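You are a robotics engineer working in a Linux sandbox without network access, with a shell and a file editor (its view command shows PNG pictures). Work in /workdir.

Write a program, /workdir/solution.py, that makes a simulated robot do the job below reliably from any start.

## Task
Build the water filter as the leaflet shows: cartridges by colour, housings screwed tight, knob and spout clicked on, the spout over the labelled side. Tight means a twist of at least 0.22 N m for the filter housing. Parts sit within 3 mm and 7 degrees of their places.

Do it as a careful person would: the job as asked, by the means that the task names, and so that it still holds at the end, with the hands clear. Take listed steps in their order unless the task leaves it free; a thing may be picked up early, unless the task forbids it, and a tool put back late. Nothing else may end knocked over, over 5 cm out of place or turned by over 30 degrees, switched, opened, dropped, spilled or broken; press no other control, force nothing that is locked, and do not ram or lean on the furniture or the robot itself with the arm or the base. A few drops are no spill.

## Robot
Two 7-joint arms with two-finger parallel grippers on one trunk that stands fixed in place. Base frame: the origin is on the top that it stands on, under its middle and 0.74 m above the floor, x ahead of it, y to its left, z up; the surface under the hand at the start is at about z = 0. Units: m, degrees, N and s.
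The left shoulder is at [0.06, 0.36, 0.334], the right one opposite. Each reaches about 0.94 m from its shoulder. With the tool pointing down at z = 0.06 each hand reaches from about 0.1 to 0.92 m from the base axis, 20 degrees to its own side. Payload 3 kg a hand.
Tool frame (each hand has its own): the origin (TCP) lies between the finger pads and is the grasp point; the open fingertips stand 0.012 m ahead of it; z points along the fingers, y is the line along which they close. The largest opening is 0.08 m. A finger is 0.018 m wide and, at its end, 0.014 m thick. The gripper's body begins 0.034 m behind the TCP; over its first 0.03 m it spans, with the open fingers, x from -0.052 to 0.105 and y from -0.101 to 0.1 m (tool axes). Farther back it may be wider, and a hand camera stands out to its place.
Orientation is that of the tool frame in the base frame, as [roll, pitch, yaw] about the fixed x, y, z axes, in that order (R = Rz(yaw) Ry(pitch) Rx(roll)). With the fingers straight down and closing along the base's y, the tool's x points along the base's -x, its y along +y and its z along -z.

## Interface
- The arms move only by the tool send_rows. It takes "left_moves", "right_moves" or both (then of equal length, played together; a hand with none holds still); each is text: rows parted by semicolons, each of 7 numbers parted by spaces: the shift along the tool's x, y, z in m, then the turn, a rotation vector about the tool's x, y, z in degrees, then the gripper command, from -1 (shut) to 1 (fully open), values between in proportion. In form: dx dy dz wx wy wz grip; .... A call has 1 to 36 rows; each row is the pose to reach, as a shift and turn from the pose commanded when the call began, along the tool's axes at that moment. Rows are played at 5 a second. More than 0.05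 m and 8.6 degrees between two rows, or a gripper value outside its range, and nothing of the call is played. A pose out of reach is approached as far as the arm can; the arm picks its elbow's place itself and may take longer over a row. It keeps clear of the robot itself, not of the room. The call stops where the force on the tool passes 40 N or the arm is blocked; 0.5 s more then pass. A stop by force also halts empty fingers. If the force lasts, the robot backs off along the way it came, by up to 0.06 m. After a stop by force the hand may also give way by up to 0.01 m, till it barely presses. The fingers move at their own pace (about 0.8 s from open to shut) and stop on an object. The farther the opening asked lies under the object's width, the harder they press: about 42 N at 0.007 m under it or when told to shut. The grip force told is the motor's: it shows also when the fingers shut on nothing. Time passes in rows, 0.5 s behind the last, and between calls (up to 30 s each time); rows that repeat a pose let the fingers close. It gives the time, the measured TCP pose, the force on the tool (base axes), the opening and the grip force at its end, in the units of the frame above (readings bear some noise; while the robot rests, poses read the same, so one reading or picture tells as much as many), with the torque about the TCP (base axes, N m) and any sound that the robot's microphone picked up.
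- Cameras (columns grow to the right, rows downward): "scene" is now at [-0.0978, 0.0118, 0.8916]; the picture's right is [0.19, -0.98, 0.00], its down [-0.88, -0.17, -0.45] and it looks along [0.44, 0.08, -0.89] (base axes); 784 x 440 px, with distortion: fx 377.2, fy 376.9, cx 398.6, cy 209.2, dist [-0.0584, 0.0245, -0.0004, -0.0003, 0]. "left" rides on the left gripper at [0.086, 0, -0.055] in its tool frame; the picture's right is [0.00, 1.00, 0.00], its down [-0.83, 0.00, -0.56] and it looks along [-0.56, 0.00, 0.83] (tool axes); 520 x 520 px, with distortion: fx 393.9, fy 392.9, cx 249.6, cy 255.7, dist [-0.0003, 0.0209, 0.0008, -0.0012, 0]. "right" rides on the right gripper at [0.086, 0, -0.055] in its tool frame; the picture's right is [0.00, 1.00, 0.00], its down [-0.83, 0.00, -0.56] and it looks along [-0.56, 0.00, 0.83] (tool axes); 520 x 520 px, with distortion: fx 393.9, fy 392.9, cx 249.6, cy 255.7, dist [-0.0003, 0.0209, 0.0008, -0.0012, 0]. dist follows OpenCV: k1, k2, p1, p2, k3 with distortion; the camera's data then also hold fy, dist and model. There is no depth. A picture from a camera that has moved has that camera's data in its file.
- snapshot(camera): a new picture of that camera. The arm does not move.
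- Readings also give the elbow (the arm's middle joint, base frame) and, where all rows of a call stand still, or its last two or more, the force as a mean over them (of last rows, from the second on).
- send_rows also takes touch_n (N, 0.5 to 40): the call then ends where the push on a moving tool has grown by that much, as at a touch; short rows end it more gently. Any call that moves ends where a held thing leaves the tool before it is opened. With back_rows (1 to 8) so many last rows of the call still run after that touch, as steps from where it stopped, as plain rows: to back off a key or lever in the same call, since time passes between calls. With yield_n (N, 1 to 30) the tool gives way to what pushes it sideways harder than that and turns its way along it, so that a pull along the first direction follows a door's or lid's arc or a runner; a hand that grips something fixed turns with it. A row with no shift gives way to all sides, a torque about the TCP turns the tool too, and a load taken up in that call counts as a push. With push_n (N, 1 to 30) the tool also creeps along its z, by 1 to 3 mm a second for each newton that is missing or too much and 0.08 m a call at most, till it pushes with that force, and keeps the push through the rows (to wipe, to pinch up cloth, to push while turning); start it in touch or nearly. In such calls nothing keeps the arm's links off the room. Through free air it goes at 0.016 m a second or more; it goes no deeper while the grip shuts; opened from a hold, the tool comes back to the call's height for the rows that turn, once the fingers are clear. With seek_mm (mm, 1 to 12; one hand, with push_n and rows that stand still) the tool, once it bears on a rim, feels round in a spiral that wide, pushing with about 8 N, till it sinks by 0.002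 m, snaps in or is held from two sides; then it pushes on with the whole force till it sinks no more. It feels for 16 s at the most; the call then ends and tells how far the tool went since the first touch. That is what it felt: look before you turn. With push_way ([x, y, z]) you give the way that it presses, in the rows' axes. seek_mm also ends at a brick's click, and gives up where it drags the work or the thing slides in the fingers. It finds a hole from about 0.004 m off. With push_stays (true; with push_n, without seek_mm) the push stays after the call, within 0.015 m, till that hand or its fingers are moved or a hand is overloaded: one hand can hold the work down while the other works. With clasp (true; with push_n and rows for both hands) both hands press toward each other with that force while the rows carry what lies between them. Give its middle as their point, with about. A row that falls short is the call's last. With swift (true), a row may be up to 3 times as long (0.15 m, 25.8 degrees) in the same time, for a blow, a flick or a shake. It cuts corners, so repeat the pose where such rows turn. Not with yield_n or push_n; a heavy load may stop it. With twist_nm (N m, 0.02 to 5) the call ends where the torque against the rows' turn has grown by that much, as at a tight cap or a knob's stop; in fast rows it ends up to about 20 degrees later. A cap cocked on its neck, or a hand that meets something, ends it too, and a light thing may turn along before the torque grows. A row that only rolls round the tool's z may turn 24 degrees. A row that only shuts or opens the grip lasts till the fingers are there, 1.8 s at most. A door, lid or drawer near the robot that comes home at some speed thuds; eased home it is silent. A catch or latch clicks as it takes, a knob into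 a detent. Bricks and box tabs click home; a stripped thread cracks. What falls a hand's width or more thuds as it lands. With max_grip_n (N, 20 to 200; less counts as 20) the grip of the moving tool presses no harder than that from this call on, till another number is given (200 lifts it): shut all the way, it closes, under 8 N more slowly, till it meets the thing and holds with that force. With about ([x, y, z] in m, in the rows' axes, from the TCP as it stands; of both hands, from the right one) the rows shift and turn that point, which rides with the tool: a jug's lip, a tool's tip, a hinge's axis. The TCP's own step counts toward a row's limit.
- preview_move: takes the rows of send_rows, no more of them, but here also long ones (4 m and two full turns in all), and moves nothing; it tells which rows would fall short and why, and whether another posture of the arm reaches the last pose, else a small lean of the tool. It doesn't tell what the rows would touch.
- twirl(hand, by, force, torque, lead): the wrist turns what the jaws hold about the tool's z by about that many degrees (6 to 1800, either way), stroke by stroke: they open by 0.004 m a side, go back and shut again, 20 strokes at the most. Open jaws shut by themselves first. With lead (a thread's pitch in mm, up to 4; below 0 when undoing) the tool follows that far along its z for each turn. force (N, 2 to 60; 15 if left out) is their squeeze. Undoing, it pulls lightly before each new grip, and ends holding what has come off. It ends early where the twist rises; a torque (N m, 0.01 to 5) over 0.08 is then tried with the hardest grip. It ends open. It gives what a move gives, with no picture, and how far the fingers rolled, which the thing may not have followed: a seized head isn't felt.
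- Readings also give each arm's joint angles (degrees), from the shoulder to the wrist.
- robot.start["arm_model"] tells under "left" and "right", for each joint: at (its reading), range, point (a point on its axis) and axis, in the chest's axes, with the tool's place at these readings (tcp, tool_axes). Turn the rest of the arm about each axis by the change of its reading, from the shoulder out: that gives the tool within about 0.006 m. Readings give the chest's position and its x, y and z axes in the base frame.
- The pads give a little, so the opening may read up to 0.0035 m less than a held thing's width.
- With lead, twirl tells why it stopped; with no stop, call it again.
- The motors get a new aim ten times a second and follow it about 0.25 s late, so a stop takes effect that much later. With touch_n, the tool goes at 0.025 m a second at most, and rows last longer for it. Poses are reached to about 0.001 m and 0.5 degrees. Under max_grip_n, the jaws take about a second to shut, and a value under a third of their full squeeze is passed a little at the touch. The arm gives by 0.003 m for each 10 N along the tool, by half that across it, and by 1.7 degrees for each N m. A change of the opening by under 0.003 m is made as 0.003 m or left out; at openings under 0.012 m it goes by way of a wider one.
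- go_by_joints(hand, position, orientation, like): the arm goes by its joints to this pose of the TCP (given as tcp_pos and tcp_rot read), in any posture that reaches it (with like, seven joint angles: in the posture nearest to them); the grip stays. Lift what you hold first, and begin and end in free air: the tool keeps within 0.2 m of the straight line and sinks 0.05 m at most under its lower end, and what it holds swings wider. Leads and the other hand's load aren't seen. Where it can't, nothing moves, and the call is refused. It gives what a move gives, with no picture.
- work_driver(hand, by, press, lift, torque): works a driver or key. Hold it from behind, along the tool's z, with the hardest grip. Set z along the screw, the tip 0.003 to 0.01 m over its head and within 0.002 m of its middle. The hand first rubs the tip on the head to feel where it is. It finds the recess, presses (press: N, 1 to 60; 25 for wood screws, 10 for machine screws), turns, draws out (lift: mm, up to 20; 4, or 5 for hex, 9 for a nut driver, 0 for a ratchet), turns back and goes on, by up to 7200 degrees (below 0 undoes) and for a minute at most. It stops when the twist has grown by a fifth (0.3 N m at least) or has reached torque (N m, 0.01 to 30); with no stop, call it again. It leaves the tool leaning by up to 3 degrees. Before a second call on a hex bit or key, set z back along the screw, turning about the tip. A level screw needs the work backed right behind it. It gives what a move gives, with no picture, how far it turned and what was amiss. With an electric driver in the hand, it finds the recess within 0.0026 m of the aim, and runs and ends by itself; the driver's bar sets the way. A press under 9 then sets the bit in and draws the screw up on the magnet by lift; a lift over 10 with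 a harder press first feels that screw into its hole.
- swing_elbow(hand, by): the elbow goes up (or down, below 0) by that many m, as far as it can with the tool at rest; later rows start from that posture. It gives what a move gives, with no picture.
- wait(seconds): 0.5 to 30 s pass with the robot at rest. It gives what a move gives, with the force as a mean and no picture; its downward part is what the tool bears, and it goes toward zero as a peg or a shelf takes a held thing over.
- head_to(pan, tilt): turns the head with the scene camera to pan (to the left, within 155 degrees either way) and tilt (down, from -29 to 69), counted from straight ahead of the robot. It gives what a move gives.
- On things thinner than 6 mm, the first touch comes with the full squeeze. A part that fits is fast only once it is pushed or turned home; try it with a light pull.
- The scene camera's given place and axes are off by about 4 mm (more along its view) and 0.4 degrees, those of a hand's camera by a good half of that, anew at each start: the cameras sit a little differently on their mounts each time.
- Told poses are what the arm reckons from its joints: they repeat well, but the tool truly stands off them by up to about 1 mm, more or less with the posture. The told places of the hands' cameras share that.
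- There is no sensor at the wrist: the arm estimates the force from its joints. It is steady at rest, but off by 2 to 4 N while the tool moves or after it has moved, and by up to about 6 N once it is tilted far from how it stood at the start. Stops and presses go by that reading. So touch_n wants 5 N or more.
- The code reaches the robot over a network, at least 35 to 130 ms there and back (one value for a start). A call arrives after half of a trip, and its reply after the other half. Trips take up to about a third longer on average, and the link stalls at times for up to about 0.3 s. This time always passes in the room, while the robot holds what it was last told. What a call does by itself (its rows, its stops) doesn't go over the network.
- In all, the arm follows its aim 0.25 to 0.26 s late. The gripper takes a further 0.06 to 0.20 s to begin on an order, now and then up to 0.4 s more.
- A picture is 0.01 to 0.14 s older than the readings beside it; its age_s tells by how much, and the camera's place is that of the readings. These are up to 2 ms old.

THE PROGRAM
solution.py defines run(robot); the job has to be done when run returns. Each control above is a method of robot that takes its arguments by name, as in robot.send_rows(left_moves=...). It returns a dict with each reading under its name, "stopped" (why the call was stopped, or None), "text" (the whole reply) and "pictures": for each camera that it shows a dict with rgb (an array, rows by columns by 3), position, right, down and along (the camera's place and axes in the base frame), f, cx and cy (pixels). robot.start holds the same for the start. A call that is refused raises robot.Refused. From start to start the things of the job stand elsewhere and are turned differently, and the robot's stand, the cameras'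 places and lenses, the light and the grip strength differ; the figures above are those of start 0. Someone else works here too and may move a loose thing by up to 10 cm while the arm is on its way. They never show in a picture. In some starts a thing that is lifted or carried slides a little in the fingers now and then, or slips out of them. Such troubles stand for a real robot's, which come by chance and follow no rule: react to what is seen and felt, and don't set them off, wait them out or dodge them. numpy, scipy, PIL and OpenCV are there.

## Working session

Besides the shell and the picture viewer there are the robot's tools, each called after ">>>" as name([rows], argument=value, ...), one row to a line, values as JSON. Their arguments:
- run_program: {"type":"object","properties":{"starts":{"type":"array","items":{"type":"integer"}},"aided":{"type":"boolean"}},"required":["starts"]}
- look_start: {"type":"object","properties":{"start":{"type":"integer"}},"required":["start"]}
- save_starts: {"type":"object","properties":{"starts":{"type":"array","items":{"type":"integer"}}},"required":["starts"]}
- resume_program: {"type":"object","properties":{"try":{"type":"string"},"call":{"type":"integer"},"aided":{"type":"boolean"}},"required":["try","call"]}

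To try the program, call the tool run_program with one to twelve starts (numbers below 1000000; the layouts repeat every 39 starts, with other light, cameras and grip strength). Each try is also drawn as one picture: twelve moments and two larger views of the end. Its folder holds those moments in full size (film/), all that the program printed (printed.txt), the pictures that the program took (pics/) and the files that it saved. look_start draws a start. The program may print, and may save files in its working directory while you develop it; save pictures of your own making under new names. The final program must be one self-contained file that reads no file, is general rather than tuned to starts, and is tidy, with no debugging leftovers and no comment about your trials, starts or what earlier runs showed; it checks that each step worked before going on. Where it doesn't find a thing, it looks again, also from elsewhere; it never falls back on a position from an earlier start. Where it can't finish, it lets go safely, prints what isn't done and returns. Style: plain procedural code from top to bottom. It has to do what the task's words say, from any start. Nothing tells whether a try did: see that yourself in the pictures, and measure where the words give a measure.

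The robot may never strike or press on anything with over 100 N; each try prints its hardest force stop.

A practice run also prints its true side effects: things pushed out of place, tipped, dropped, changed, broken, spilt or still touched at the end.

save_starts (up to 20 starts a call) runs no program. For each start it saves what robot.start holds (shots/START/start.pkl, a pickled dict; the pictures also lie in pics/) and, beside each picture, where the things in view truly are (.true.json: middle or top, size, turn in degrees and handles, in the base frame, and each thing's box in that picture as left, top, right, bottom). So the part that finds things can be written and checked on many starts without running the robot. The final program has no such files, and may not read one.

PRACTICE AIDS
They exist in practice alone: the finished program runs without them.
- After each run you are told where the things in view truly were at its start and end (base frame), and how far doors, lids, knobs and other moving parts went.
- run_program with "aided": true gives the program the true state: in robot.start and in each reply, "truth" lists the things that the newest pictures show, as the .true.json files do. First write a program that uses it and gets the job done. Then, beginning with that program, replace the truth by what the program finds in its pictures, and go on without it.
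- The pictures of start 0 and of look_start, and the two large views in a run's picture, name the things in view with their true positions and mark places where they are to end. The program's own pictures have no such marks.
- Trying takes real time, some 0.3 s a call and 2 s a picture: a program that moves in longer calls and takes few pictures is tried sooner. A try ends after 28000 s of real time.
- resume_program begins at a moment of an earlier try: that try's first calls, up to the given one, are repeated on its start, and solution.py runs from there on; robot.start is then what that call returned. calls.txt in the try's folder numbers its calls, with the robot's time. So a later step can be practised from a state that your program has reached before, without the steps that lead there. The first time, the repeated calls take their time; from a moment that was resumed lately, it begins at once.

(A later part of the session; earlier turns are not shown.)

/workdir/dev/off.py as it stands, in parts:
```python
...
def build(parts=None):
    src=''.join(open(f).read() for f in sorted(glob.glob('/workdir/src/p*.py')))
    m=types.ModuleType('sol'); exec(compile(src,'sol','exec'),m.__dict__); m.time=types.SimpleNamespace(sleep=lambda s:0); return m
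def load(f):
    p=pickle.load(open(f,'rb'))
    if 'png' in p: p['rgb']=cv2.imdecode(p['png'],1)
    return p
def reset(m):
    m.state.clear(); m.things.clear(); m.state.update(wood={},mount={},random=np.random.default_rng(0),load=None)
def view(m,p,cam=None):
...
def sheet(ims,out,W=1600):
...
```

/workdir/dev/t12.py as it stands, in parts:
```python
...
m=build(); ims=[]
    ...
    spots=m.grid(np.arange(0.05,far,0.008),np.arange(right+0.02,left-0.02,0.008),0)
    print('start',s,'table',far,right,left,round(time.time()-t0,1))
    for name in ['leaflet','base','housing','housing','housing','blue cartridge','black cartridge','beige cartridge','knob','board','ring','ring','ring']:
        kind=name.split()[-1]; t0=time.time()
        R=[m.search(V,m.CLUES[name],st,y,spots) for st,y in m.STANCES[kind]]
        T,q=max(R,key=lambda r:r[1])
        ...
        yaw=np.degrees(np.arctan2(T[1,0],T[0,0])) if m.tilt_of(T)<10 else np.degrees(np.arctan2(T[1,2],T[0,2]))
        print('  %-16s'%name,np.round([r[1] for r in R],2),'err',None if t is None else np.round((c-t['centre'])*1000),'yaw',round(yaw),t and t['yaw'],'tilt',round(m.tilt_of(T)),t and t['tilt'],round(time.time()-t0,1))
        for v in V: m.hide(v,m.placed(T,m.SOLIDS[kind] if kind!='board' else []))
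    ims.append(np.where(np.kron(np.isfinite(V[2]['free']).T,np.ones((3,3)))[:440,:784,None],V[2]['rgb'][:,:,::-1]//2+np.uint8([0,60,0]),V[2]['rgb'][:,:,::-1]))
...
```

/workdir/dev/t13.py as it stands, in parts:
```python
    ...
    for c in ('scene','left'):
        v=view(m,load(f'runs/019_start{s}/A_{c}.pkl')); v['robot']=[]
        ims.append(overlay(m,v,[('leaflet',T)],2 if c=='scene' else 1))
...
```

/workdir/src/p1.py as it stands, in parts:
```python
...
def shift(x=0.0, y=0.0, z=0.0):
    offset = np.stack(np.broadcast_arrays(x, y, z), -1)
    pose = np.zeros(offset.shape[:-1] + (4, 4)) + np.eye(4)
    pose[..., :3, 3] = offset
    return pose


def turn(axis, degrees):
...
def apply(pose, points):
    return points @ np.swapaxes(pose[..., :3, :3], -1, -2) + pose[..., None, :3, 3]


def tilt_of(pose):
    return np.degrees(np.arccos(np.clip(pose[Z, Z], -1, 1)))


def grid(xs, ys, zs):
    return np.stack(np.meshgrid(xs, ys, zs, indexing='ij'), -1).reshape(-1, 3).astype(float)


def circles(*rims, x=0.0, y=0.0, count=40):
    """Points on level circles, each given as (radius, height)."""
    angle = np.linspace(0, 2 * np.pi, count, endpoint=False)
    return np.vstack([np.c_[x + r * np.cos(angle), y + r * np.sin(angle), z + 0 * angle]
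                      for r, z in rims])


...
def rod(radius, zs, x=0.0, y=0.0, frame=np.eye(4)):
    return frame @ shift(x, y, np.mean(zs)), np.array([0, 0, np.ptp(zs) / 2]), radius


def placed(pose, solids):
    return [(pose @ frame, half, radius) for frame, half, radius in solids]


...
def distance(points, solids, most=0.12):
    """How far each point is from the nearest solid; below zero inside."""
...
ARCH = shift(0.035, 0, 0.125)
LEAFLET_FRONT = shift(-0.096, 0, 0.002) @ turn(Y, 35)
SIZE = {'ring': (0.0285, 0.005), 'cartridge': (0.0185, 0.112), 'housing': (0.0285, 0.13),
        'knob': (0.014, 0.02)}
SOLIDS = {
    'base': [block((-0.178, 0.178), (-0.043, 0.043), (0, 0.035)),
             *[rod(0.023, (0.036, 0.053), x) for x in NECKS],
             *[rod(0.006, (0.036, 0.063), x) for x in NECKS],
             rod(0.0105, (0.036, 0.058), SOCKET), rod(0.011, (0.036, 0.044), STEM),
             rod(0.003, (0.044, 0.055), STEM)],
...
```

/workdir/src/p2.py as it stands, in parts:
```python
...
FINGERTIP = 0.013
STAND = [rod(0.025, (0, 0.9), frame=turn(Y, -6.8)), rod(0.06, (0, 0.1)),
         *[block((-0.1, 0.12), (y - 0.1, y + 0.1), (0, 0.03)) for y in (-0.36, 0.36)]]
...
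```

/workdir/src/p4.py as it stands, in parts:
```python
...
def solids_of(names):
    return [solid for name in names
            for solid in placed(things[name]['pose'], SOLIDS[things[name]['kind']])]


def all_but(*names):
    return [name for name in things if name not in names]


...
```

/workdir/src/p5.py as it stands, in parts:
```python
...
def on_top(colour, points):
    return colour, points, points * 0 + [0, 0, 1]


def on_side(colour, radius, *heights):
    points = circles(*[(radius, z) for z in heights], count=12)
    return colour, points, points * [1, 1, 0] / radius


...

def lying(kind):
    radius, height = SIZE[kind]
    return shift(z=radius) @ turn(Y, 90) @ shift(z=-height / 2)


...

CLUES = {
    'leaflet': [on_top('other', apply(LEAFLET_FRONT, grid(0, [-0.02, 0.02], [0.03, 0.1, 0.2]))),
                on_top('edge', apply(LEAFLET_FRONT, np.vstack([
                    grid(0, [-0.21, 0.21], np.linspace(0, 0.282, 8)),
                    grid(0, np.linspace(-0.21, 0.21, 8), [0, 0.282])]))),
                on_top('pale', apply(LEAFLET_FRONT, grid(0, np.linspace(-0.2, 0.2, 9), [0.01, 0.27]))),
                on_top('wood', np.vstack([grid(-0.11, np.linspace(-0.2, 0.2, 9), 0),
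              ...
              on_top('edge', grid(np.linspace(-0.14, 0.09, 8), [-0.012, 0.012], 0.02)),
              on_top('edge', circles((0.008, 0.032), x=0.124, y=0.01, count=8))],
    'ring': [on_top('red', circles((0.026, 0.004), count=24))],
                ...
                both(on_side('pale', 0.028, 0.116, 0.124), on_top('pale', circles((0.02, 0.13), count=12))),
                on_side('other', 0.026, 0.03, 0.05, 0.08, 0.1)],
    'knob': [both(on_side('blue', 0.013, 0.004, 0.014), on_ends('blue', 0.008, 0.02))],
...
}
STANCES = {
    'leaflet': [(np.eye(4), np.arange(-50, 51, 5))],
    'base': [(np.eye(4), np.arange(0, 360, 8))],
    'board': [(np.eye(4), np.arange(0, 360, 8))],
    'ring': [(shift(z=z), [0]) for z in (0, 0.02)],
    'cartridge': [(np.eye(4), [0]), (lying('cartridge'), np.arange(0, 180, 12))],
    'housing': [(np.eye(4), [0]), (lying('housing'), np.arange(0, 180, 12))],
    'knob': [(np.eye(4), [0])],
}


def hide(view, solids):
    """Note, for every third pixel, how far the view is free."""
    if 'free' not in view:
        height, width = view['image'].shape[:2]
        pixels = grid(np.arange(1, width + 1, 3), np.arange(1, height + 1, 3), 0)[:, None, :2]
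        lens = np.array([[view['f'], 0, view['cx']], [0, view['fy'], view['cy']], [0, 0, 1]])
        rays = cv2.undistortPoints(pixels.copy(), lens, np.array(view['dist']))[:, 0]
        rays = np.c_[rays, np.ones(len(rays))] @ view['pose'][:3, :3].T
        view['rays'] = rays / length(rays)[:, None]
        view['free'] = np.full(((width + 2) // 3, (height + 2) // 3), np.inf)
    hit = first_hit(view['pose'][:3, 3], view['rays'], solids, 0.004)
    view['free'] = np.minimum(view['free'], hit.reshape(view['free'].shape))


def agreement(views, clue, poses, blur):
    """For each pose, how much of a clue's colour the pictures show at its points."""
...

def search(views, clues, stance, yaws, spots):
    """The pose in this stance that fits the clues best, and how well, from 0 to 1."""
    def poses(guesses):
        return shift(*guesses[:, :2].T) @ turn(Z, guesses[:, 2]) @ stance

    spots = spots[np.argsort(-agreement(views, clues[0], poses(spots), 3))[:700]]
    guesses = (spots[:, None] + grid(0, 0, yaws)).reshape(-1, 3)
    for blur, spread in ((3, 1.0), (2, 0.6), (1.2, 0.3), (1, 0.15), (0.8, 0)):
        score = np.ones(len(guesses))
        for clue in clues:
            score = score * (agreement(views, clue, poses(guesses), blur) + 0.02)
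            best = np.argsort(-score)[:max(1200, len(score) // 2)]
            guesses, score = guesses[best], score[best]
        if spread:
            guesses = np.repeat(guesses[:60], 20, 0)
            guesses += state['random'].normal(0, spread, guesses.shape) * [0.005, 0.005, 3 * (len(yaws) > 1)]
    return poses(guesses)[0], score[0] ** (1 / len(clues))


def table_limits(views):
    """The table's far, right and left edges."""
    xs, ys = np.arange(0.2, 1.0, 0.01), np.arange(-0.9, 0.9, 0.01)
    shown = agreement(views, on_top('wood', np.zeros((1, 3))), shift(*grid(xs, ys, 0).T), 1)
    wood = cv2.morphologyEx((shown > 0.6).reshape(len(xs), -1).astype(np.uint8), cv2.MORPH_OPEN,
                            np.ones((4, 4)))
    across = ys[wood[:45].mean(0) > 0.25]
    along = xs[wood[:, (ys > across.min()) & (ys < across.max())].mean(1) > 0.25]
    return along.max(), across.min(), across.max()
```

View /workdir/view/a.png

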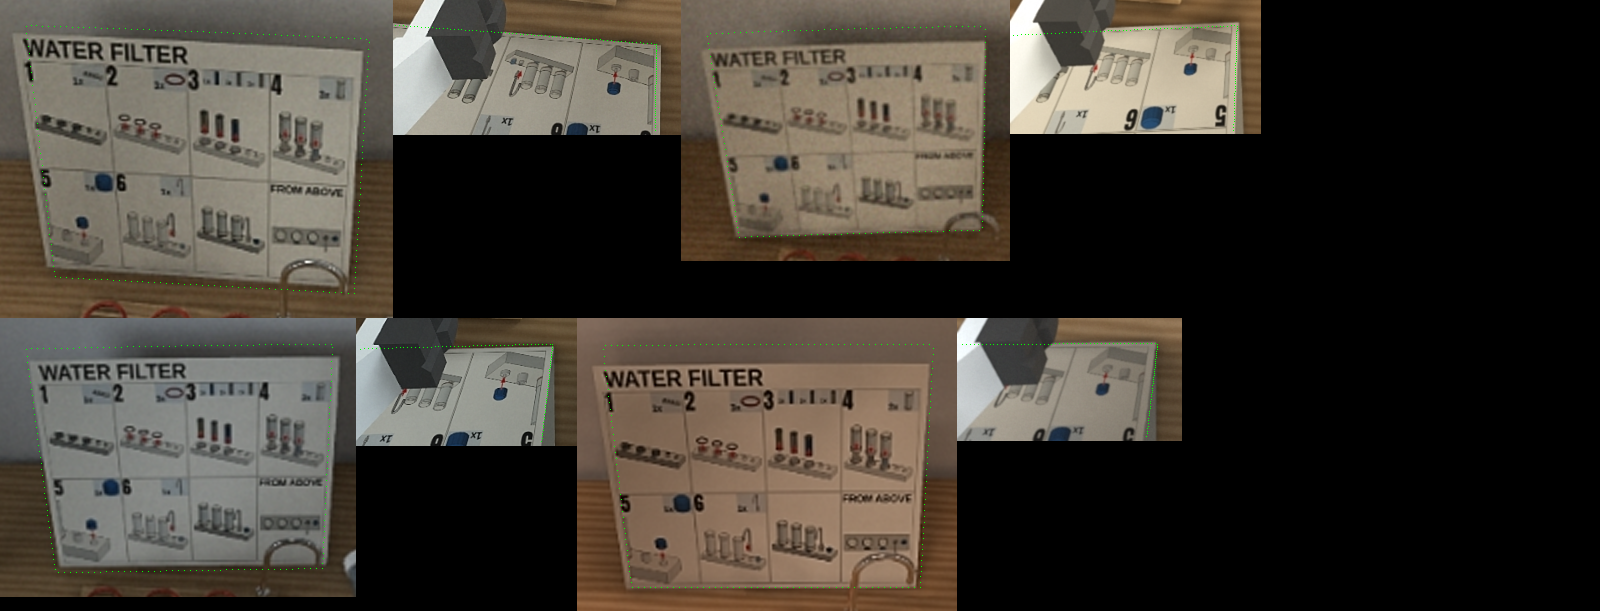

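View /workdir/runs/019_start28/film.png

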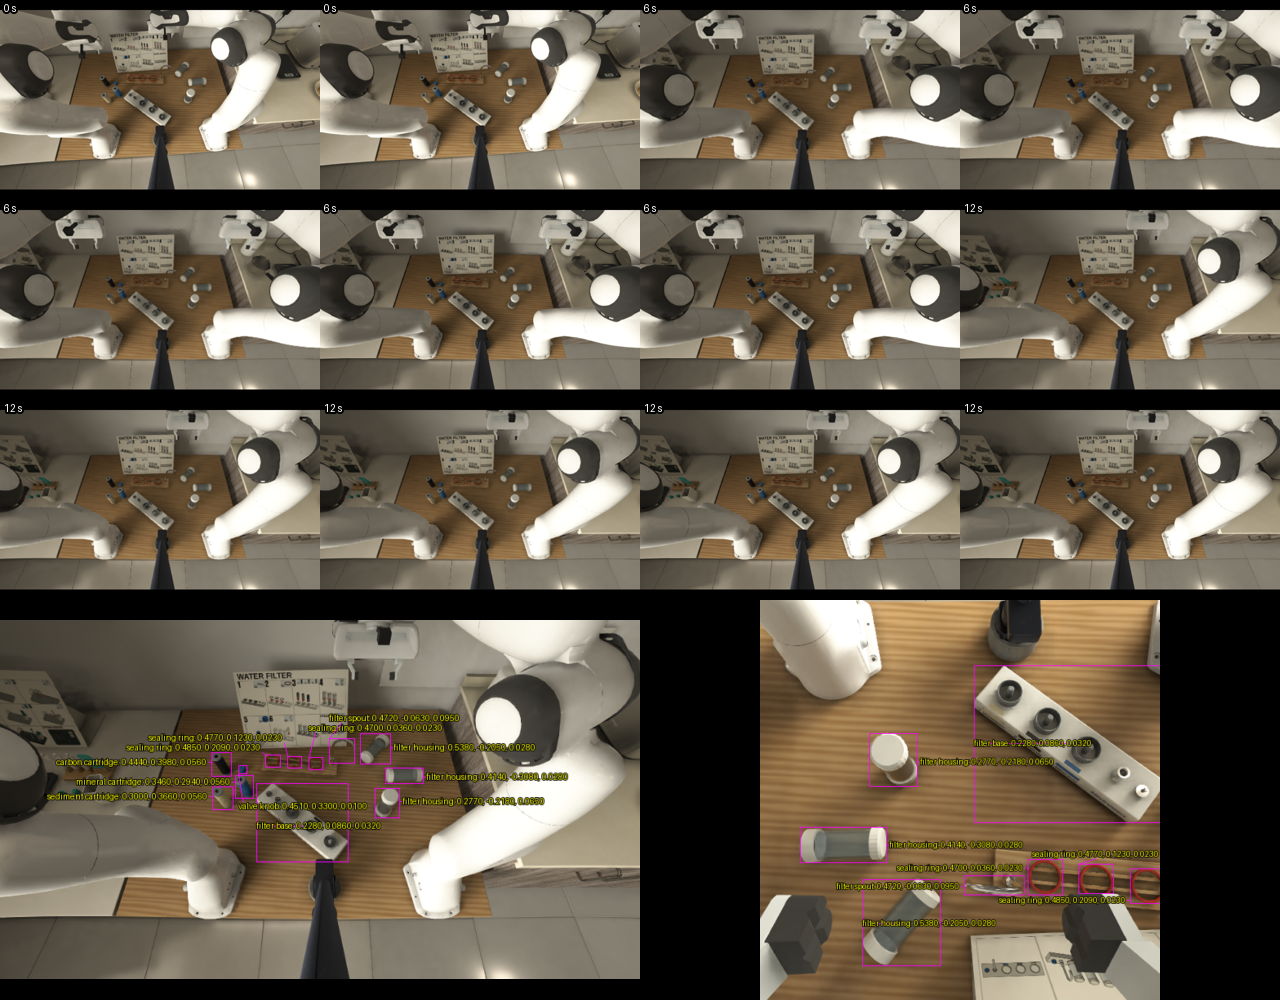

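```bash
cd /workdir; python3 - <<'E'
s=open('/workdir/src/p1.py').read()
s=s.replace("turn(Y, 35)","turn(Y, 28)").replace("0.321","0.297")
open('/workdir/src/p1.py','w').write(s)
s=open('/workdir/src/p5.py').read()
s=s.replace("0.282","0.297").replace("[0.01, 0.27]","[0.01, 0.29]")
s=s.replace("""def lying(kind):
    radius, height = SIZE[kind]
    return shift(z=radius) @ turn(Y, 90) @ shift(z=-height / 2)
""","""def standing(kind):
    \"\"\"A stance is (resting pose, the turns to try, more clues).\"\"\"
    colour, points, normals = on_side('wood', SIZE[kind][0] + 0.014, 0)
    return np.eye(4), [0], [(colour, points, normals + [0, 0, 0.3])]


def lying(kind):
    radius, height = SIZE[kind]
    around = np.vstack([grid(0, [-radius - 0.014, radius + 0.014], np.linspace(0, height, 4)),
                        grid(0, [-0.01, 0.01], [-0.02, height + 0.02])])
    return (shift(z=radius) @ turn(Y, 90) @ shift(z=-height / 2), np.arange(0, 180, 12),
            [('wood', around, around * 0 + [-1, 0, 0])])
""")
s=s[:s.index("STANCES = {")]+"""STANCES = {
    'leaflet': [(np.eye(4), np.arange(-50, 51, 5), [])],
    'base': [(np.eye(4), np.arange(0, 360, 8), [])],
    'board': [(np.eye(4), np.arange(0, 360, 8), [])],
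    'ring': [(shift(z=z), [0], []) for z in (0, 0.02)],
    'cartridge': [standing('cartridge'), lying('cartridge')],
    'housing': [standing('housing'), lying('housing')],
    'knob': [standing('knob')],
}
"""+s[s.index("\n\ndef hide"):]
s=s.replace("on_side('other', 0.026, 0.03, 0.05, 0.08, 0.1)]","on_side('other', 0.026, 0.03, 0.05, 0.08, 0.1), on_side('dark', 0.026, 0.04, 0.065, 0.09)]")
s=s.replace("solids, 0.004)\n    view['free']","solids, 0.008)\n    view['free']")
open('/workdir/src/p5.py','w').write(s)
s=open('/workdir/src/p2.py').read()
s=s.replace("STAND = [rod(0.025, (0, 0.9), frame=turn(Y, -6.8)), rod(0.06, (0, 0.1)),","STAND = [rod(0.025, (0, 0.8), frame=turn(Y, -6.8)), rod(0.05, (0, 0.1)),")
open('/workdir/src/p2.py','w').write(s)
s=open('/workdir/dev/t12.py').read()
s=s.replace("R=[m.search(V,m.CLUES[name],st,y,spots) for st,y in m.STANCES[kind]]","R=[m.search(V,m.CLUES[name]+more,st,y,spots) for st,y,more in m.STANCES[kind]]")
s=s.replace("        for v in V: m.hide(v,m.placed(T","        spots=spots[m.distance(spots+[0,0,0.004 if kind!='ring' else 0.022],m.placed(T,m.SOLIDS[kind] if kind!='board' else []))>0.005]\n        for v in V: m.hide(v,m.placed(T")
s=s.replace("print('  %-16s'%name,np.round([r[1] for r in R],2),'err',None if t is None else np.round((c-t['centre'])*1000),'yaw',round(yaw),t and t['yaw'],'tilt',round(m.tilt_of(T)),t and t['tilt'],round(time.time()-t0,1))",
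"e=np.linalg.norm((c-t['centre'])[:2])*1000 if t else -1; dy=(yaw-t['yaw']+(90 if kind=='leaflet' else 0)+(90 if kind=='housing' else 180))%(180 if kind in('housing','leaflet') else 360)-(90 if kind=='housing' else 0 if kind=='leaflet' else 180) if t else 0\n        print(name[:4],'/'.join('%d'%(r[1]*100) for r in R),'e%d'%e,('y%d'%dy if kind in('leaflet','base','board') or m.tilt_of(T)>45 else '')+('!!' if e>15 or (t and abs(m.tilt_of(T)-t['tilt'])>20) else ''),end=' | ')")
s=s.replace("print('start',s,'table',far,right,left,round(time.time()-t0,1))","print('\\nstart',s,'table',np.round([far,right,left],2))")
open('/workdir/dev/t12.py','w').write(s)
E
python3 dev/t12.py 1 3 4 5 6 8 > /tmp/a.txt & python3 dev/t12.py 10 14 24 26 28 36 > /tmp/b.txt; wait; cat /tmp/a.txt /tmp/b.txt
```

```text
start 1 table [ 0.8  -0.47  0.74]
leaf 83 e13 y0 | base 98 e8 y0 | hous 60/85 e12 y-1 | hous 60/83 e7 y0 | hous 60/82 e2 y1 | blue 80/48 e9  | blac 77/63 e2  | beig 66/47 e7  | knob 89 e6  | boar 69 e11 y5 | ring 99/99 e14  | ring 69/91 e7  | ring 66/89 e8  | 
start 3 table [ 0.79 -0.52  0.68]
leaf 69 e9 y179 | base 95 e7 y0 | hous 65/88 e3 y-1 | hous 65/88 e1 y-3 | hous 65/81 e4 y1 | blue 84/54 e5  | blac 84/43 e4  | beig 84/49 e4  | knob 93 e2  | boar 72 e33 y179!! | ring 99/99 e11  | ring 99/99 e13  | ring 67/98 e3  | 
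start 4 table [ 0.78 -0.62  0.57]
leaf 76 e7 y177 | base 93 e4 y1 | hous 57/91 e1 y89 | hous 51/87 e2 y-5 | hous 57/86 e0 y2 | blue 86/49 e1  | blac 86/43 e1  | beig 88/55 e3  | knob 86 e5  | boar 70 e6 y-3 | ring 95/93 e9  | ring 87/86 e10  | ring 84/83 e9  | 
start 5 table [ 0.69 -0.63  0.58]
leaf 76 e13 y176 | base 97 e5 y0 | hous 62/83 e3 y0 | hous 62/81 e1 y-1 | hous 62/79 e4 y-1 | blue 88/51 e4  | blac 86/48 e3  | beig 89/55 e1  | knob 91 e7  | boar 69 e1 y0 | ring 70/100 e1  | ring 65/98 e2  | ring 64/92 e1  | 
start 6 table [ 0.81 -0.62  0.6 ]
leaf 68 e108 y179!! | base 92 e7 y0 | hous 63/59 e319 !! | hous 63/59 e471 !! | hous 60/89 e1 y0 | blue 73/46 e7  | blac 71/49 e2  | beig 77/49 e19 !! | knob 85 e3  | boar 74 e10 y-3 | ring 99/98 e24 !! | ring 98/98 e15 !! | ring 98/98 e16 !! | 
start 8 table [ 0.8  -0.53  0.67]
leaf 87 e10 y179 | base 99 e7 y0 | hous 59/86 e5 y-89 | hous 59/80 e2 y1 | hous 60/77 e1 y0 | blue 85/44 e5  | blac 83/67 e9  | beig 84/50 e5  | knob 93 e1  | boar 76 e9 y0 | ring 99/99 e21 !! | ring 98/98 e22 !! | ring 83/94 e5  | 
start 10 table [ 0.79 -0.67  0.52]
leaf 85 e4 y0 | base 94 e3 y-2 | hous 57/89 e3 y-2 | hous 56/88 e2 y-2 | hous 54/85 e1 y-1 | blue 87/51 e2  | blac 84/53 e3  | beig 87/67 e2  | knob 92 e2  | boar 69 e86 y-3!! | ring 98/98 e13  | ring 98/98 e12  | ring 97/97 e13  | 
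start 14 table [ 0.79 -0.52  0.68]
leaf 89 e5 y1 | base 97 e3 y0 | hous 64/86 e2 y0 | hous 64/84 e3 y-3 | hous 64/81 e4 y1 | blue 86/46 e4  | blac 85/57 e3  | beig 85/41 e4  | knob 91 e3  | boar 70 e5 y-2 | ring 81/90 e3  | ring 78/78 e11  | ring 74/74 e13  | 
start 24 table [ 0.78 -0.52  0.68]
leaf 65 e124 y177!! | base 99 e4 y0 | hous 60/84 e4 y-4 | hous 61/84 e1 y-2 | hous 60/60 e905 !! | blue 83/48 e3  | blac 83/69 e4  | beig 82/53 e3  | knob 91 e4  | boar 74 e38 y178!! | ring 98/98 e7  | ring 98/95 e5  | ring 78/95 e3  | 
start 26 table [ 0.74 -0.47  0.73]
leaf 88 e4 y179 | base 100 e2 y0 | hous 60/83 e1 y0 | hous 60/80 e4 y2 | hous 60/80 e6 y0 | blue 88/47 e1  | blac 78/55 e2  | beig 88/49 e1  | knob 92 e1  | boar 75 e1 y0 | ring 98/99 e1  | ring 98/98 e1  | ring 98/98 e1  | 
start 28 table [ 0.79 -0.52  0.68]
leaf 77 e50 y3!! | base 99 e1 y-1 | hous 73/87 e4 y-1 | hous 73/82 e3 y1 | hous 73/62 e2  | blue 87/48 e4  | blac 84/53 e3  | beig 79/38 e6  | knob 94 e7  | boar 78 e5 y-1 | ring 90/90 e10  | ring 86/86 e5  | ring 73/85 e4  | 
start 36 table [ 0.75 -0.52  0.68]
leaf 78 e12 y1 | base 97 e7 y0 | hous 72/78 e6 y0 | hous 72/71 e11  | hous 63/71 e4 y-3 | blue 82/53 e4  | blac 83/53 e3  | beig 84/47 e3  | knob 91 e2  | boar 70 e1 y2 | ring 75/93 e3  | ring 67/91 e3  | ring 67/79 e5  | 
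```

```bash
cd /workdir; cat > dev/t14.py <<'E'
import sys; sys.path.insert(0,'dev')
from off import *
m=build(); ims=[]
for s in map(int,sys.argv[1:]):
    reset(m)
    v=view(m,load(f'runs/019_start{s}/A_scene.pkl')); M=v['maps']
    c=lambda i:np.ascontiguousarray(i[:330,120:650])
    ims+= [c(v['rgb'][:,:,::-1]), c((np.dstack([M['grey'],M['pale'],M['wood']])*255).astype(np.uint8)), c((np.dstack([M['blue'],M['beige'],M['red']])*255).astype(np.uint8))]
    print(m.state['wood'])
sheet(ims,'view/a.png',1600)
E
python3 dev/t14.py 6 24 28 10
```

```text
{'scene': array([0.5068, 0.0479, 4.5356], dtype=float32)}
{'scene': array([0.7515, 0.053 , 4.2128], dtype=float32)}
{'scene': array([0.8037, 0.0755, 4.1392], dtype=float32)}
{'scene': array([0.6035, 0.0601, 4.194 ], dtype=float32)}
```

View /workdir/view/a.png

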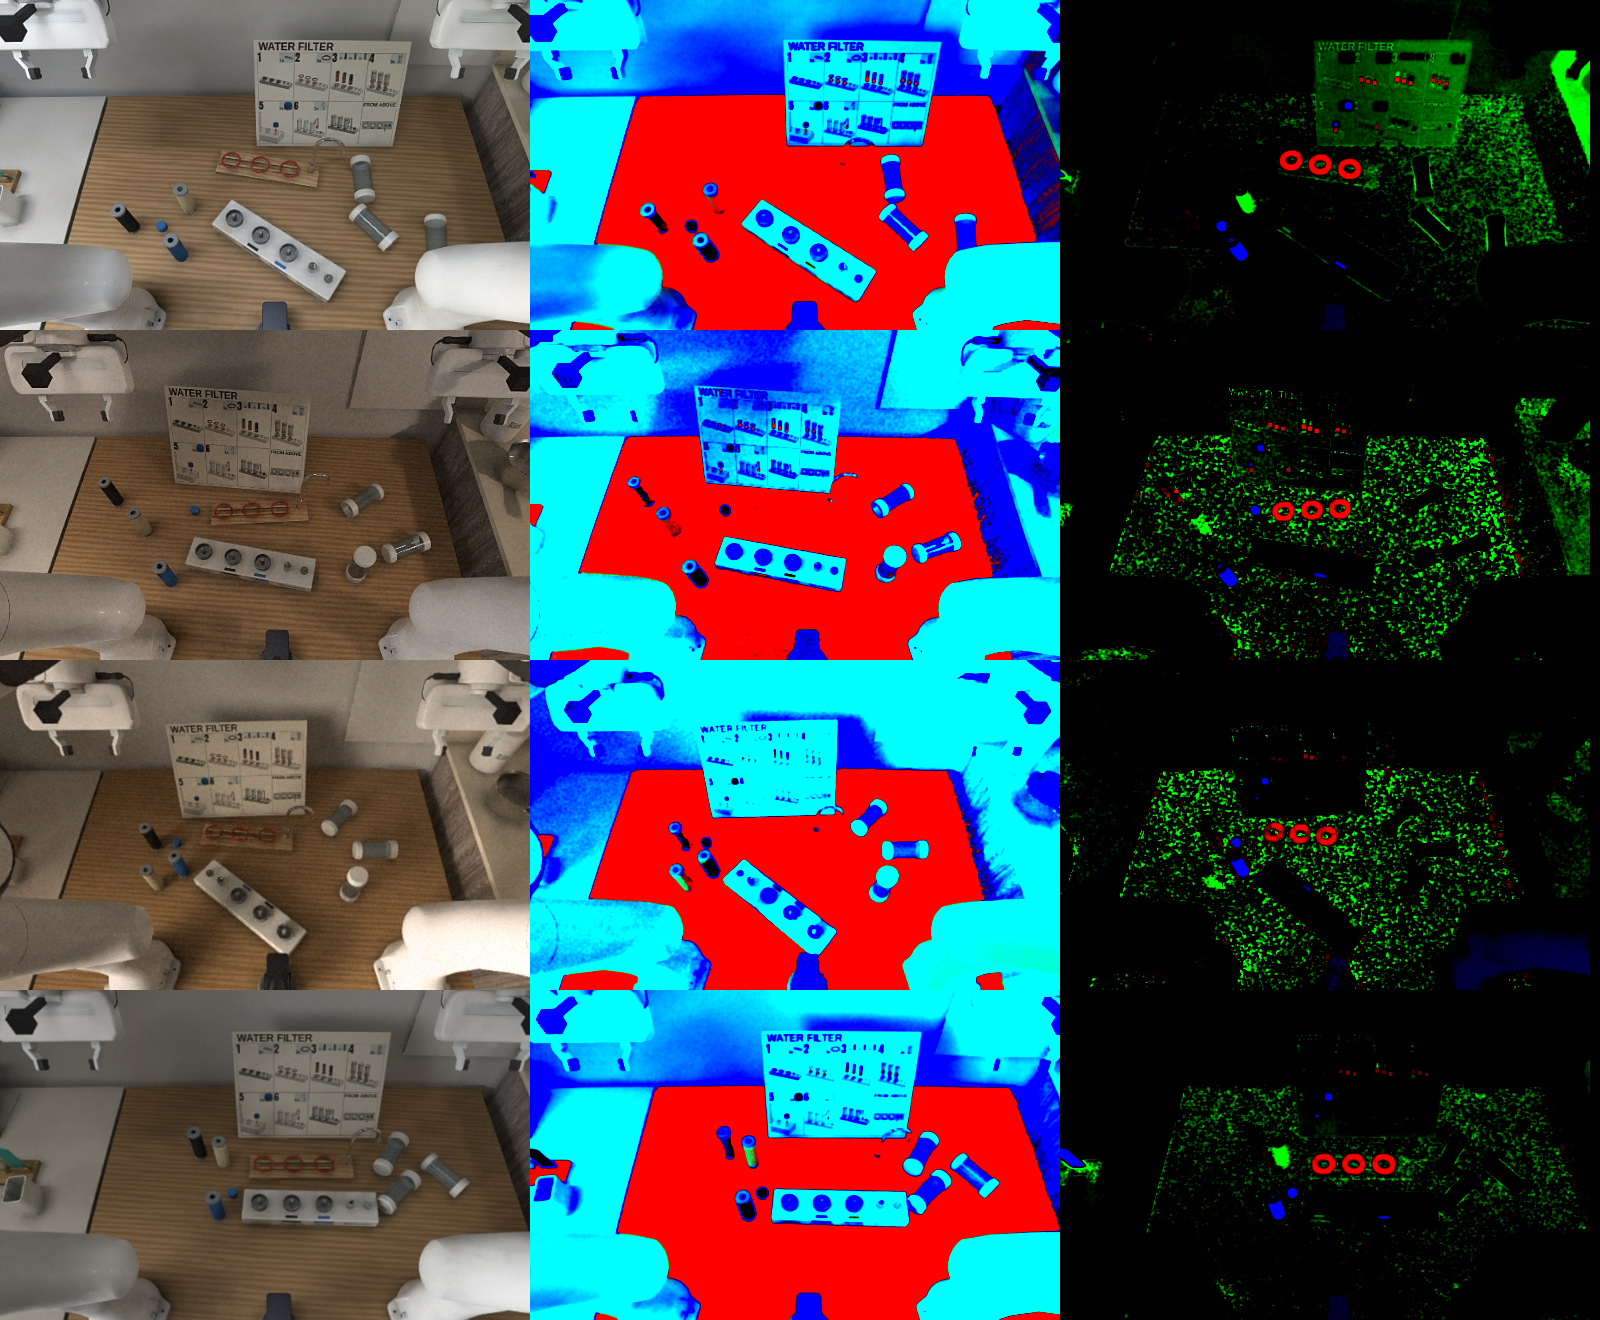

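```bash
cd /workdir; python3 - <<'E'
s=open('/workdir/src/p5.py').read()
s=s.replace("""              on_top('edge', circles((0.008, 0.032), x=0.124, y=0.01, count=8))],""","""              on_top('edge', apply(SPOUT_ON_BOARD, SPOUT_LINE)),
              on_top('other', apply(SPOUT_ON_BOARD, SPOUT_LINE))],""")
s=s.replace("CLUES = {","""SPOUT_LINE = np.vstack([grid(0, 0, np.arange(0.02, 0.12, 0.015)),
                        (ARCH @ turn(Y, np.arange(0, 200, 15)) @ [-0.035, 0, 0, 1])[:, :3]])
CLUES = {""")
s=s.replace("'ring': [(shift(z=z), [0], []) for z in (0, 0.02)],","'ring': [(np.eye(4), [0], [])],")
old=s[s.index("def search("):s.index("def table_limits")]
new='''def search(views, clues, stance, yaws, spots):
    """The pose in this stance that fits the clues best, and how well, from 0 to 1."""
    def poses(guesses):
        return shift(*guesses[:, :3].T) @ turn(Z, guesses[:, 3]) @ stance

    score = agreement(views, clues[0], shift(*spots.T) @ stance, 3)
    spots = spots[np.argsort(-score)[:min(2500, (score > 0.4 * score.max()).sum())]]
    guesses = np.c_[np.repeat(spots, len(yaws), 0), np.tile(yaws, len(spots))]
    for blur, spread in ((3, 1.0), (2, 0.6), (1.2, 0.3), (1, 0.15), (0.8, 0)):
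        score = np.ones(len(guesses))
        for clue in clues[1:] + clues[:1]:
            score = score * (agreement(views, clue, poses(guesses), blur) + 0.02)
            best = np.argsort(-score)[:max(1500, len(score) // 2)]
            guesses, score = guesses[best], score[best]
        if spread:
            guesses = np.repeat(guesses[:75], 20, 0)
            guesses += (state['random'].normal(0, spread, guesses.shape)
                        * [0.005, 0.005, 0, 3 * (len(yaws) > 1)])
    return poses(guesses)[0], score[0] ** (1 / len(clues))


'''
s=s.replace(old,new)
s+='''

def carry(name, pose):
    """Give a thing a new pose, and with it those that ride on it."""
    motion = pose @ inverse(things[name]['pose'])
    for other, thing in things.items():
        if other == name or thing['on'] == name:
            thing['pose'] = motion @ thing['pose']


def level_fit(views, name, spread):
    """Fit a thing's outlines, letting it shift and turn on what it rests on."""
    thing = things[name]
    frame = shift(*middle_of(name))
    round_one = thing['kind'] in SIZE and abs(thing['pose'][Z, Z]) > 0.99
    spread = [spread, spread, 0, 0, 0, 0 if round_one else 400 * spread]
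    pose, _, share = fit(views, thing['kind'], thing['pose'], frame, spread, solids_of(all_but(name)))
    return pose, share


def middle_of(name):
    thing = things[name]
    return (thing['pose'] @ shift(z=SIZE.get(thing['kind'], (0, 0))[1] / 2))[:3, 3]


def find(views, name):
    """Search the pictures for a thing, and add it to the things if it is there."""
    kind = next(word for word in name.split() if word in SOLIDS)
    far, right, left = state['table']
    spots = grid(np.arange(0.05, far, 0.01), np.arange(right + 0.02, left - 0.02, 0.01), 0)
    if 'board' in things:
        spots[distance(spots + [0, 0, 0.018], solids_of(['board'])) < 0.005, Z] = 0.02
    spots = spots[distance(spots + [0, 0, 0.004], solids_of(all_but('board')) + STAND) > 0.005]
    clues = CLUES.get(name) or CLUES[kind]
    pose, score = max((search(views, clues + more, stance, yaws, spots)
                       for stance, yaws, more in STANCES[kind]), key=lambda found: found[1])
    state['score'] = score
    if score > 0.3:
        things[name] = {'kind': kind, 'pose': pose, 'on': None}
    return score > 0.3
'''
open('/workdir/src/p5.py','w').write(s)
E
cat > dev/t12.py <<'E'
import sys,time,json; sys.path.insert(0,'dev')
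from off import *
m=build()
KEY={'leaflet':'leaflet','base':'filter base','board':'board','ring':'ring','housing':'housing','knob':'knob','beige cartridge':'sediment','black cartridge':'carbon','blue cartridge':'mineral'}
def truths(s):
    T=[]
    for c in ('left','right','scene'):
        T+=load(f'runs/019_start{s}/A_{c}.pkl')['truth']
        j=json.load(open(f'shots/{s}/pics/000_{c}.true.json')); T+=j['things'] if isinstance(j,dict) else j
    return T
def err(name,TR):
    T=m.things[name]['pose']; kind=m.things[name]['kind']; c=m.middle_of(name)
    t=min([t for t in TR if KEY.get(name,KEY.get(kind)) in t['name']],key=lambda t:np.linalg.norm(c[:2]-t['centre'][:2]),default=None)
    if t is None: return '?'
    yaw=np.degrees(np.arctan2(T[1,0],T[0,0])) if m.tilt_of(T)<10 else np.degrees(np.arctan2(T[1,2],T[0,2]))
    e=np.linalg.norm((c-t['centre'])[:2])*1000; dy=(yaw-t['yaw']-(90 if kind=='leaflet' else 0)+180)%360-180
    if kind=='housing': dy=(dy+45)%90-45
    return 'e%d'%e+(' y%d'%dy if kind in('leaflet','base','board') or m.tilt_of(T)>45 else '')+('!!' if e>12 or abs(m.tilt_of(T)-t['tilt'])>20 else '')
for s in map(int,sys.argv[1:]):
    reset(m); t0=time.time()
    V=[view(m,load(f'runs/019_start{s}/A_{c}.pkl')) for c in ('left','right','scene')]
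    for v in V: m.hide(v,v['robot'])
    m.state['table']=m.table_limits(V); TR=truths(s)
    print('\nstart',s,end=' ')
    for name in ['base','leaflet','housing 1','housing 2','housing 3','blue cartridge','black cartridge','beige cartridge','knob','board','ring 1','ring 2','ring 3']:
        m.find(V,name); print(name[:4],'%d'%(100*m.state['score']),err(name,TR),end=' ')
        if name=='base':
            T,q=m.level_fit(V[:2],name,0.006); m.things[name]['pose']=T
            _,mount,q2=m.fit(V[2:],'base',T,T,np.zeros(6),[],[.003,.003,.004,.4,.4,.4]); V[2]['pose']=V[2]['pose']@mount; del V[2]['free']; m.hide(V[2],V[2]['robot'])
            print('->',err(name,TR),'%.2f %.2f'%(q,q2),end=' ')
        elif 0:
            T,q=m.level_fit(V,name,0.004); m.things[name]['pose']=T; print('->',err(name,TR),'%.2f'%q,end=' ')
        print('|',end=' ')
        if name!='board':
            for v in V: m.hide(v,m.solids_of([name]))
    print(round(time.time()-t0))
E
python3 dev/t12.py 1 3 4 5 6 8 > /tmp/a.txt & python3 dev/t12.py 10 14 24 26 28 36 > /tmp/b.txt; wait; cat /tmp/a.txt /tmp/b.txt
```

```text
start 1 base 98 e7 y0 -> e7 y0 0.75 0.91 | leaf 85 e5 y0 | hous 86 e3 y0 | hous 85 e7 y-1 | hous 84 e3 y0 | blue 89 e8 | blac 89 e7 | beig 73 e6 | knob 93 e7 | boar 72 e5 y1 | ring 100 e7 | ring 100 e8 | ring 99 e6 | 19

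start 3 base 95 e7 y0 -> e3 y0 0.75 0.88 | leaf 73 e2 y0 | hous 91 e2 y0 | hous 90 e3 y-1 | hous 82 e3 y-1 | blue 87 e3 | blac 90 e4 | beig 88 e3 | knob 93 e7 | boar 74 e7 y0 | ring 100 e4 | ring 99 e9 | ring 99 e9 | 20

start 4 base 93 e4 y1 -> e2 y0 0.69 0.89 | leaf 83 e5 y0 | hous 92 e1 y-1 | hous 88 e4 y-2 | hous 86 e2 y1 | blue 86 e0 | blac 86 e1 | beig 87 e2 | knob 86 e1 | boar 71 e2 y1 | ring 95 e1 | ring 87 e14!! | ring 84 e14!! | 19

start 5 base 97 e5 y-1 -> e3 y0 0.83 0.87 | leaf 92 e4 y0 | hous 85 e4 y0 | hous 82 e4 y0 | hous 79 e6 y-6 | blue 90 e1 | blac 87 e1 | beig 89 e1 | knob 91 e1 | boar 71 e3 y0 | ring 100 e1 | ring 100 e2 | ring 94 e2 | 18

start 6 base 92 e7 y0 -> e0 y0 0.72 0.89 | leaf 82 e6 y1 | hous 91 e1 y0 | hous 90 e3 y-1 | hous 87 e2 y0 | blue 87 e2 | blac 89 e2 | beig 89 e2 | knob 92 e1 | boar 69 e1 y2 | ring 99 e13!! | ring 98 e14!! | ring 98 e14!! | 19

start 8 base 99 e7 y0 -> e3 y0 0.70 0.87 | leaf 91 e4 y0 | hous 86 e5 y1 | hous 82 e4 y0 | hous 79 e2 y-2 | blue 89 e0 | blac 85 e0 | beig 87 e0 | knob 93 e1 | boar 79 e3 y1 | ring 99 e16!! | ring 98 e0 | ring 98 e16!! | 19

start 10 base 94 e3 y-2 -> e1 y0 0.67 0.89 | leaf 87 e1 y0 | hous 89 e3 y-2 | hous 89 e1 y0 | hous 84 e0 y0 | blue 87 e0 | blac 83 e0 | beig 87 e2 | knob 92 e0 | boar 70 e2 y1 | ring 98 e2 | ring 98 e2 | ring 97 e12!! | 18

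start 14 base 97 e3 y0 -> e0 y0 0.72 0.89 | leaf 89 e4 y0 | hous 86 e1 y0 | hous 83 e3 y-1 | hous 81 e1 y0 | blue 87 e0 | blac 85 e1 | beig 86 e1 | knob 91 e1 | boar 74 e3 y1 | ring 89 e1 | ring 78 e12!! | ring 74 e15!! | 19

start 24 base 99 e4 y0 -> e2 y0 0.69 0.92 | leaf 77 e7 y0 | hous 86 e4 y-2 | hous 84 e3 y0 | hous 71 e1 | blue 88 e3 | blac 83 e4 | beig 85 e1 | knob 93 e2 | boar 77 e3 y1 | ring 98 e2 | ring 98 e2 | ring 97 e4 | 17

start 26 base 100 e2 y0 -> e4 y0 0.69 0.90 | leaf 91 e4 y0 | hous 82 e4 y1 | hous 82 e2 y-5 | hous 80 e5 y1 | blue 88 e6 | blac 79 e2 | beig 88 e4 | knob 92 e6 | boar 79 e6 y0 | ring 99 e4 | ring 98 e3 | ring 98 e3 | 18

start 28 base 99 e1 y-1 -> e3 y0 0.71 0.87 | leaf 90 e4 y0 | hous 85 e2 y-1 | hous 82 e3 y2 | hous 72 e1 | blue 88 e5 | blac 85 e4 | beig 80 e7 | knob 94 e9 | boar 75 e4 y2 | ring 90 e6 | ring 86 e6 | ring 86 e5 | 18

start 36 base 97 e7 y0 -> e2 y0 0.69 0.92 | leaf 83 e4 y0 | hous 81 e4 y1 | hous 77 e1 | hous 75 e5 y0 | blue 89 e2 | blac 89 e4 | beig 88 e0 | knob 93 e3 | boar 72 e3 y1 | ring 100 e3 | ring 100 e2 | ring 86 e3 | 18
```

```bash
cd /workdir; cat dev/e12.py; cat runs/018_start2/printed.txt | cut -c1-260 | head -50; echo; cat dev/e10.py | head -60
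```

```text
def run(robot):
    begin(robot); h='right'; b=lambda X,Y=0,Z=0: B(X,Y,Z,(0.277,-0.278),88)
    Rs=rotv([0,0,1],-86)@rotv([0,1,0],3); ps=A([0.4054,-0.0233,0.0125]); G=A([0.003,0,0.138]); RG=frame([0,0,-1],[-1,0,0])
    R=Rs@RG; c=ps+Rs@G
    move(h,c+[0,0,0.07],R,grip=gap(0.03)); tsnap(h,'s0','spout'); exact(h,c,R,step=0.02); show('at',h)
    grip(h,-1,max_grip_n=200); show('grip',h); tsnap(h,'s1','spout'); m=ps+Rs[:,2]*0.01; W=rotv(Rs[:,1],-3.5); c=m+W@(c-m); R=W@R; exact(h,c,R,astep=1.5); tsnap(h,'s1b','spout'); move(h,c+[0,0,0.03],R,step=0.006); still(h,2); show('up',h); tsnap(h,'s1c','board'); move(h,c+[0,0,0.18],R); t=tsnap(h,'s2','spout')
    X=0.105
    if t['tilt']>5: return
    pass; Rs=rotv([0,0,1],-2); R=Rs@RG; c=b(X)+Rs@G; goj(h,c+[0,0,0.19],R); exact(h,c+[0,0,0.068],R); tsnap(h,'s3','spout'); show('over',h)
    move(h,c+[0,0,0.03],R,step=0.003,touch_n=6); show('touch',h); tsnap(h,'s4','spout')
    for f in (10,20,28): still(h,6,push_n=f); show('push',h)
    tsnap(h,'s5','spout')
    p,R=pose(h); move(h,p,rotv([0,0,1],10)@R,astep=2); still(h,3); show('swivel',h); tsnap(h,'s6','spout')
    move(h,p,R,astep=2); still(h,3); show('swivel',h); tsnap(h,'s7','spout')
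    move(h,pose(h)[0]+[0,0,0.012],R,step=0.002,touch_n=28); show('pull',h); tsnap(h,'s8','spout')
    grip(h,gap(0.03)); move(h,c+[0,0,0.12],R); tsnap(h,'s9','spout')
   T s0 filter spout [0.408, -0.061, 0.095] yaw 4.0 tilt 3 [0.012, 0.178] [0.018, 0.085, 0.163]
at r 47.9 [0.4066, -0.0334, 0.1504] [-179.9, -3.0, 93.9] F [1.5, -0.3, 1.3] M [0.09, 0.25, 0.01] gap 0.0298 0.0
grip r 49.1 [0.4066, -0.0334, 0.1503] [-179.9, -3.0, 93.9] F [1.4, -0.3, 1.4] M [0.09, 0.23, 0.02] gap 0.0093 38.2
   T s1 filter spout [0.408, -0.061, 0.095] yaw 4.0 tilt 3 [0.012, 0.178] [0.018, 0.085, 0.163]
   T s1b filter spout [0.407, -0.057, 0.097] yaw 4.0 tilt 1 [0.015, 0.178] [0.018, 0.085, 0.163]
up r 53.9 [0.4054, -0.026, 0.1804] [-180.0, 0.8, 94.0] F [-0.5, -1.0, -1.3] M [0.12, 0.03, -0.11] gap 0.0093 38.3
   T s1c ribbed parts board [0.386, 0.099, 0.016] yaw -86.0 tilt 0 [0.0, 0.032] [0.3, 0.08, 0.032]
   T s2 filter spout [0.407, -0.057, 0.277] yaw 4.0 tilt 1 [0.196, 0.359] [0.018, 0.085, 0.163]
   T s3 filter spout [0.313, -0.176, 0.152] yaw 87.0 tilt 0 [0.071, 0.233] [0.018, 0.085, 0.163]
over r 64.1 [0.2833, -0.174, 0.2057] [180.0, 0.0, 177.8] F [0.5, 0.5, 0.9] M [-0.05, -0.11, 0.0] gap 0.0093 38.6
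touch r 67.0 [0.2841, -0.1725, 0.1785] [180.0, 0.0, 177.9] F [-1.2, -1.1, 3.6] M [0.22, -0.15, -0.12] gap 0.0093 37.3
     ["stopped in row 11 (right hand): the force on the tool changed by as much as was asked; the commanded pose now lies on the row's line, as far along as the tool got"]
   T s4 filter spout [0.314, -0.174, 0.125] yaw 87.0 tilt 0 [0.043, 0.206] [0.018, 0.085, 0.163]
push r 68.9 [0.2847, -0.1721, 0.1783] [-180.0, -0.1, 177.8] F [-2.0, -2.0, 9.2] M [0.11, -0.11, -0.14] gap 0.0093 38.1
push r 70.7 [0.2843, -0.1727, 0.1771] [179.9, 0.1, 177.7] F [-6.6, -5.8, 19.9] M [0.14, -0.17, -0.18] gap 0.0093 38.1
     ['heard: snap']
push r 72.4 [0.2844, -0.1727, 0.177] [179.8, 0.2, 177.7] F [-8.8, -8.2, 29.1] M [0.12, -0.14, -0.16] gap 0.0093 38.0
   T s5 filter spout [0.314, -0.175, 0.124] yaw 87.0 tilt 0 [0.042, 0.205] [0.018, 0.085, 0.163]
swivel r 75.3 [0.2842, -0.1727, 0.1762] [179.2, 0.2, -172.4] F [-4.7, -8.2, 24.7] M [0.36, -0.03, -0.34] gap 0.0097 37.7
   T s6 filter spout [0.314, -0.175, 0.124] yaw 87.0 tilt 0 [0.042, 0.205] [0.018, 0.085, 0.163]
swivel r 78.1 [0.285, -0.1729, 0.1758] [-179.8, 0.4, 178.2] F [-1.0, -6.4, 19.3] M [0.12, 0.06, -0.14] gap 0.0093 37.8
   T s7 filter spout [0.314, -0.175, 0.124] yaw 87.0 tilt 0 [0.042, 0.205] [0.018, 0.085, 0.163]
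pull r 80.2 [0.2842, -0.1729, 0.1812] [-179.8, -0.1, 177.7] F [-0.5, -0.6, 0.7] M [-0.05, -0.1, -0.25] gap 0.0093 37.9
     ['heard: pop']
   T s8 filter spout [0.313, -0.175, 0.129] yaw 87.0 tilt 0 [0.048, 0.21] [0.018, 0.085, 0.163]
   T s9 filter spout [0.317, -0.175, 0.123] yaw 87.0 tilt 3 [0.04, 0.207] [0.018, 0.085, 0.163]

def run(robot):
    begin(robot); h='right'; S['grip'][h]=1
    p,R=pose(h); print(robot.start['right_joint angles'])
    still(h,3); show('open',h)
    grip(h,-1,max_grip_n=200); still(h,3); show('grip',h)
    for i in range(14):
        S['r']=robot.send_rows(right_moves=';'.join(['0 0 0 0 0 1.5 -1']*3)); r=S['r']
        T=robot.snapshot(camera='right')['truth']
        print(i,r['right_tcp_rot'],r['right_joint angles'][6],r['right_moment'],r['right_ft_force'],[(t['yaw'],t['centre']) for t in T if 'base' in t['name'] or ('housing' in t['name'] and t['centre'][2]>0.1)],[l for l in r['text'].split('\n') if 'heard' in l])
    grip(h,0.8); still(h,3); show('open',h)
```

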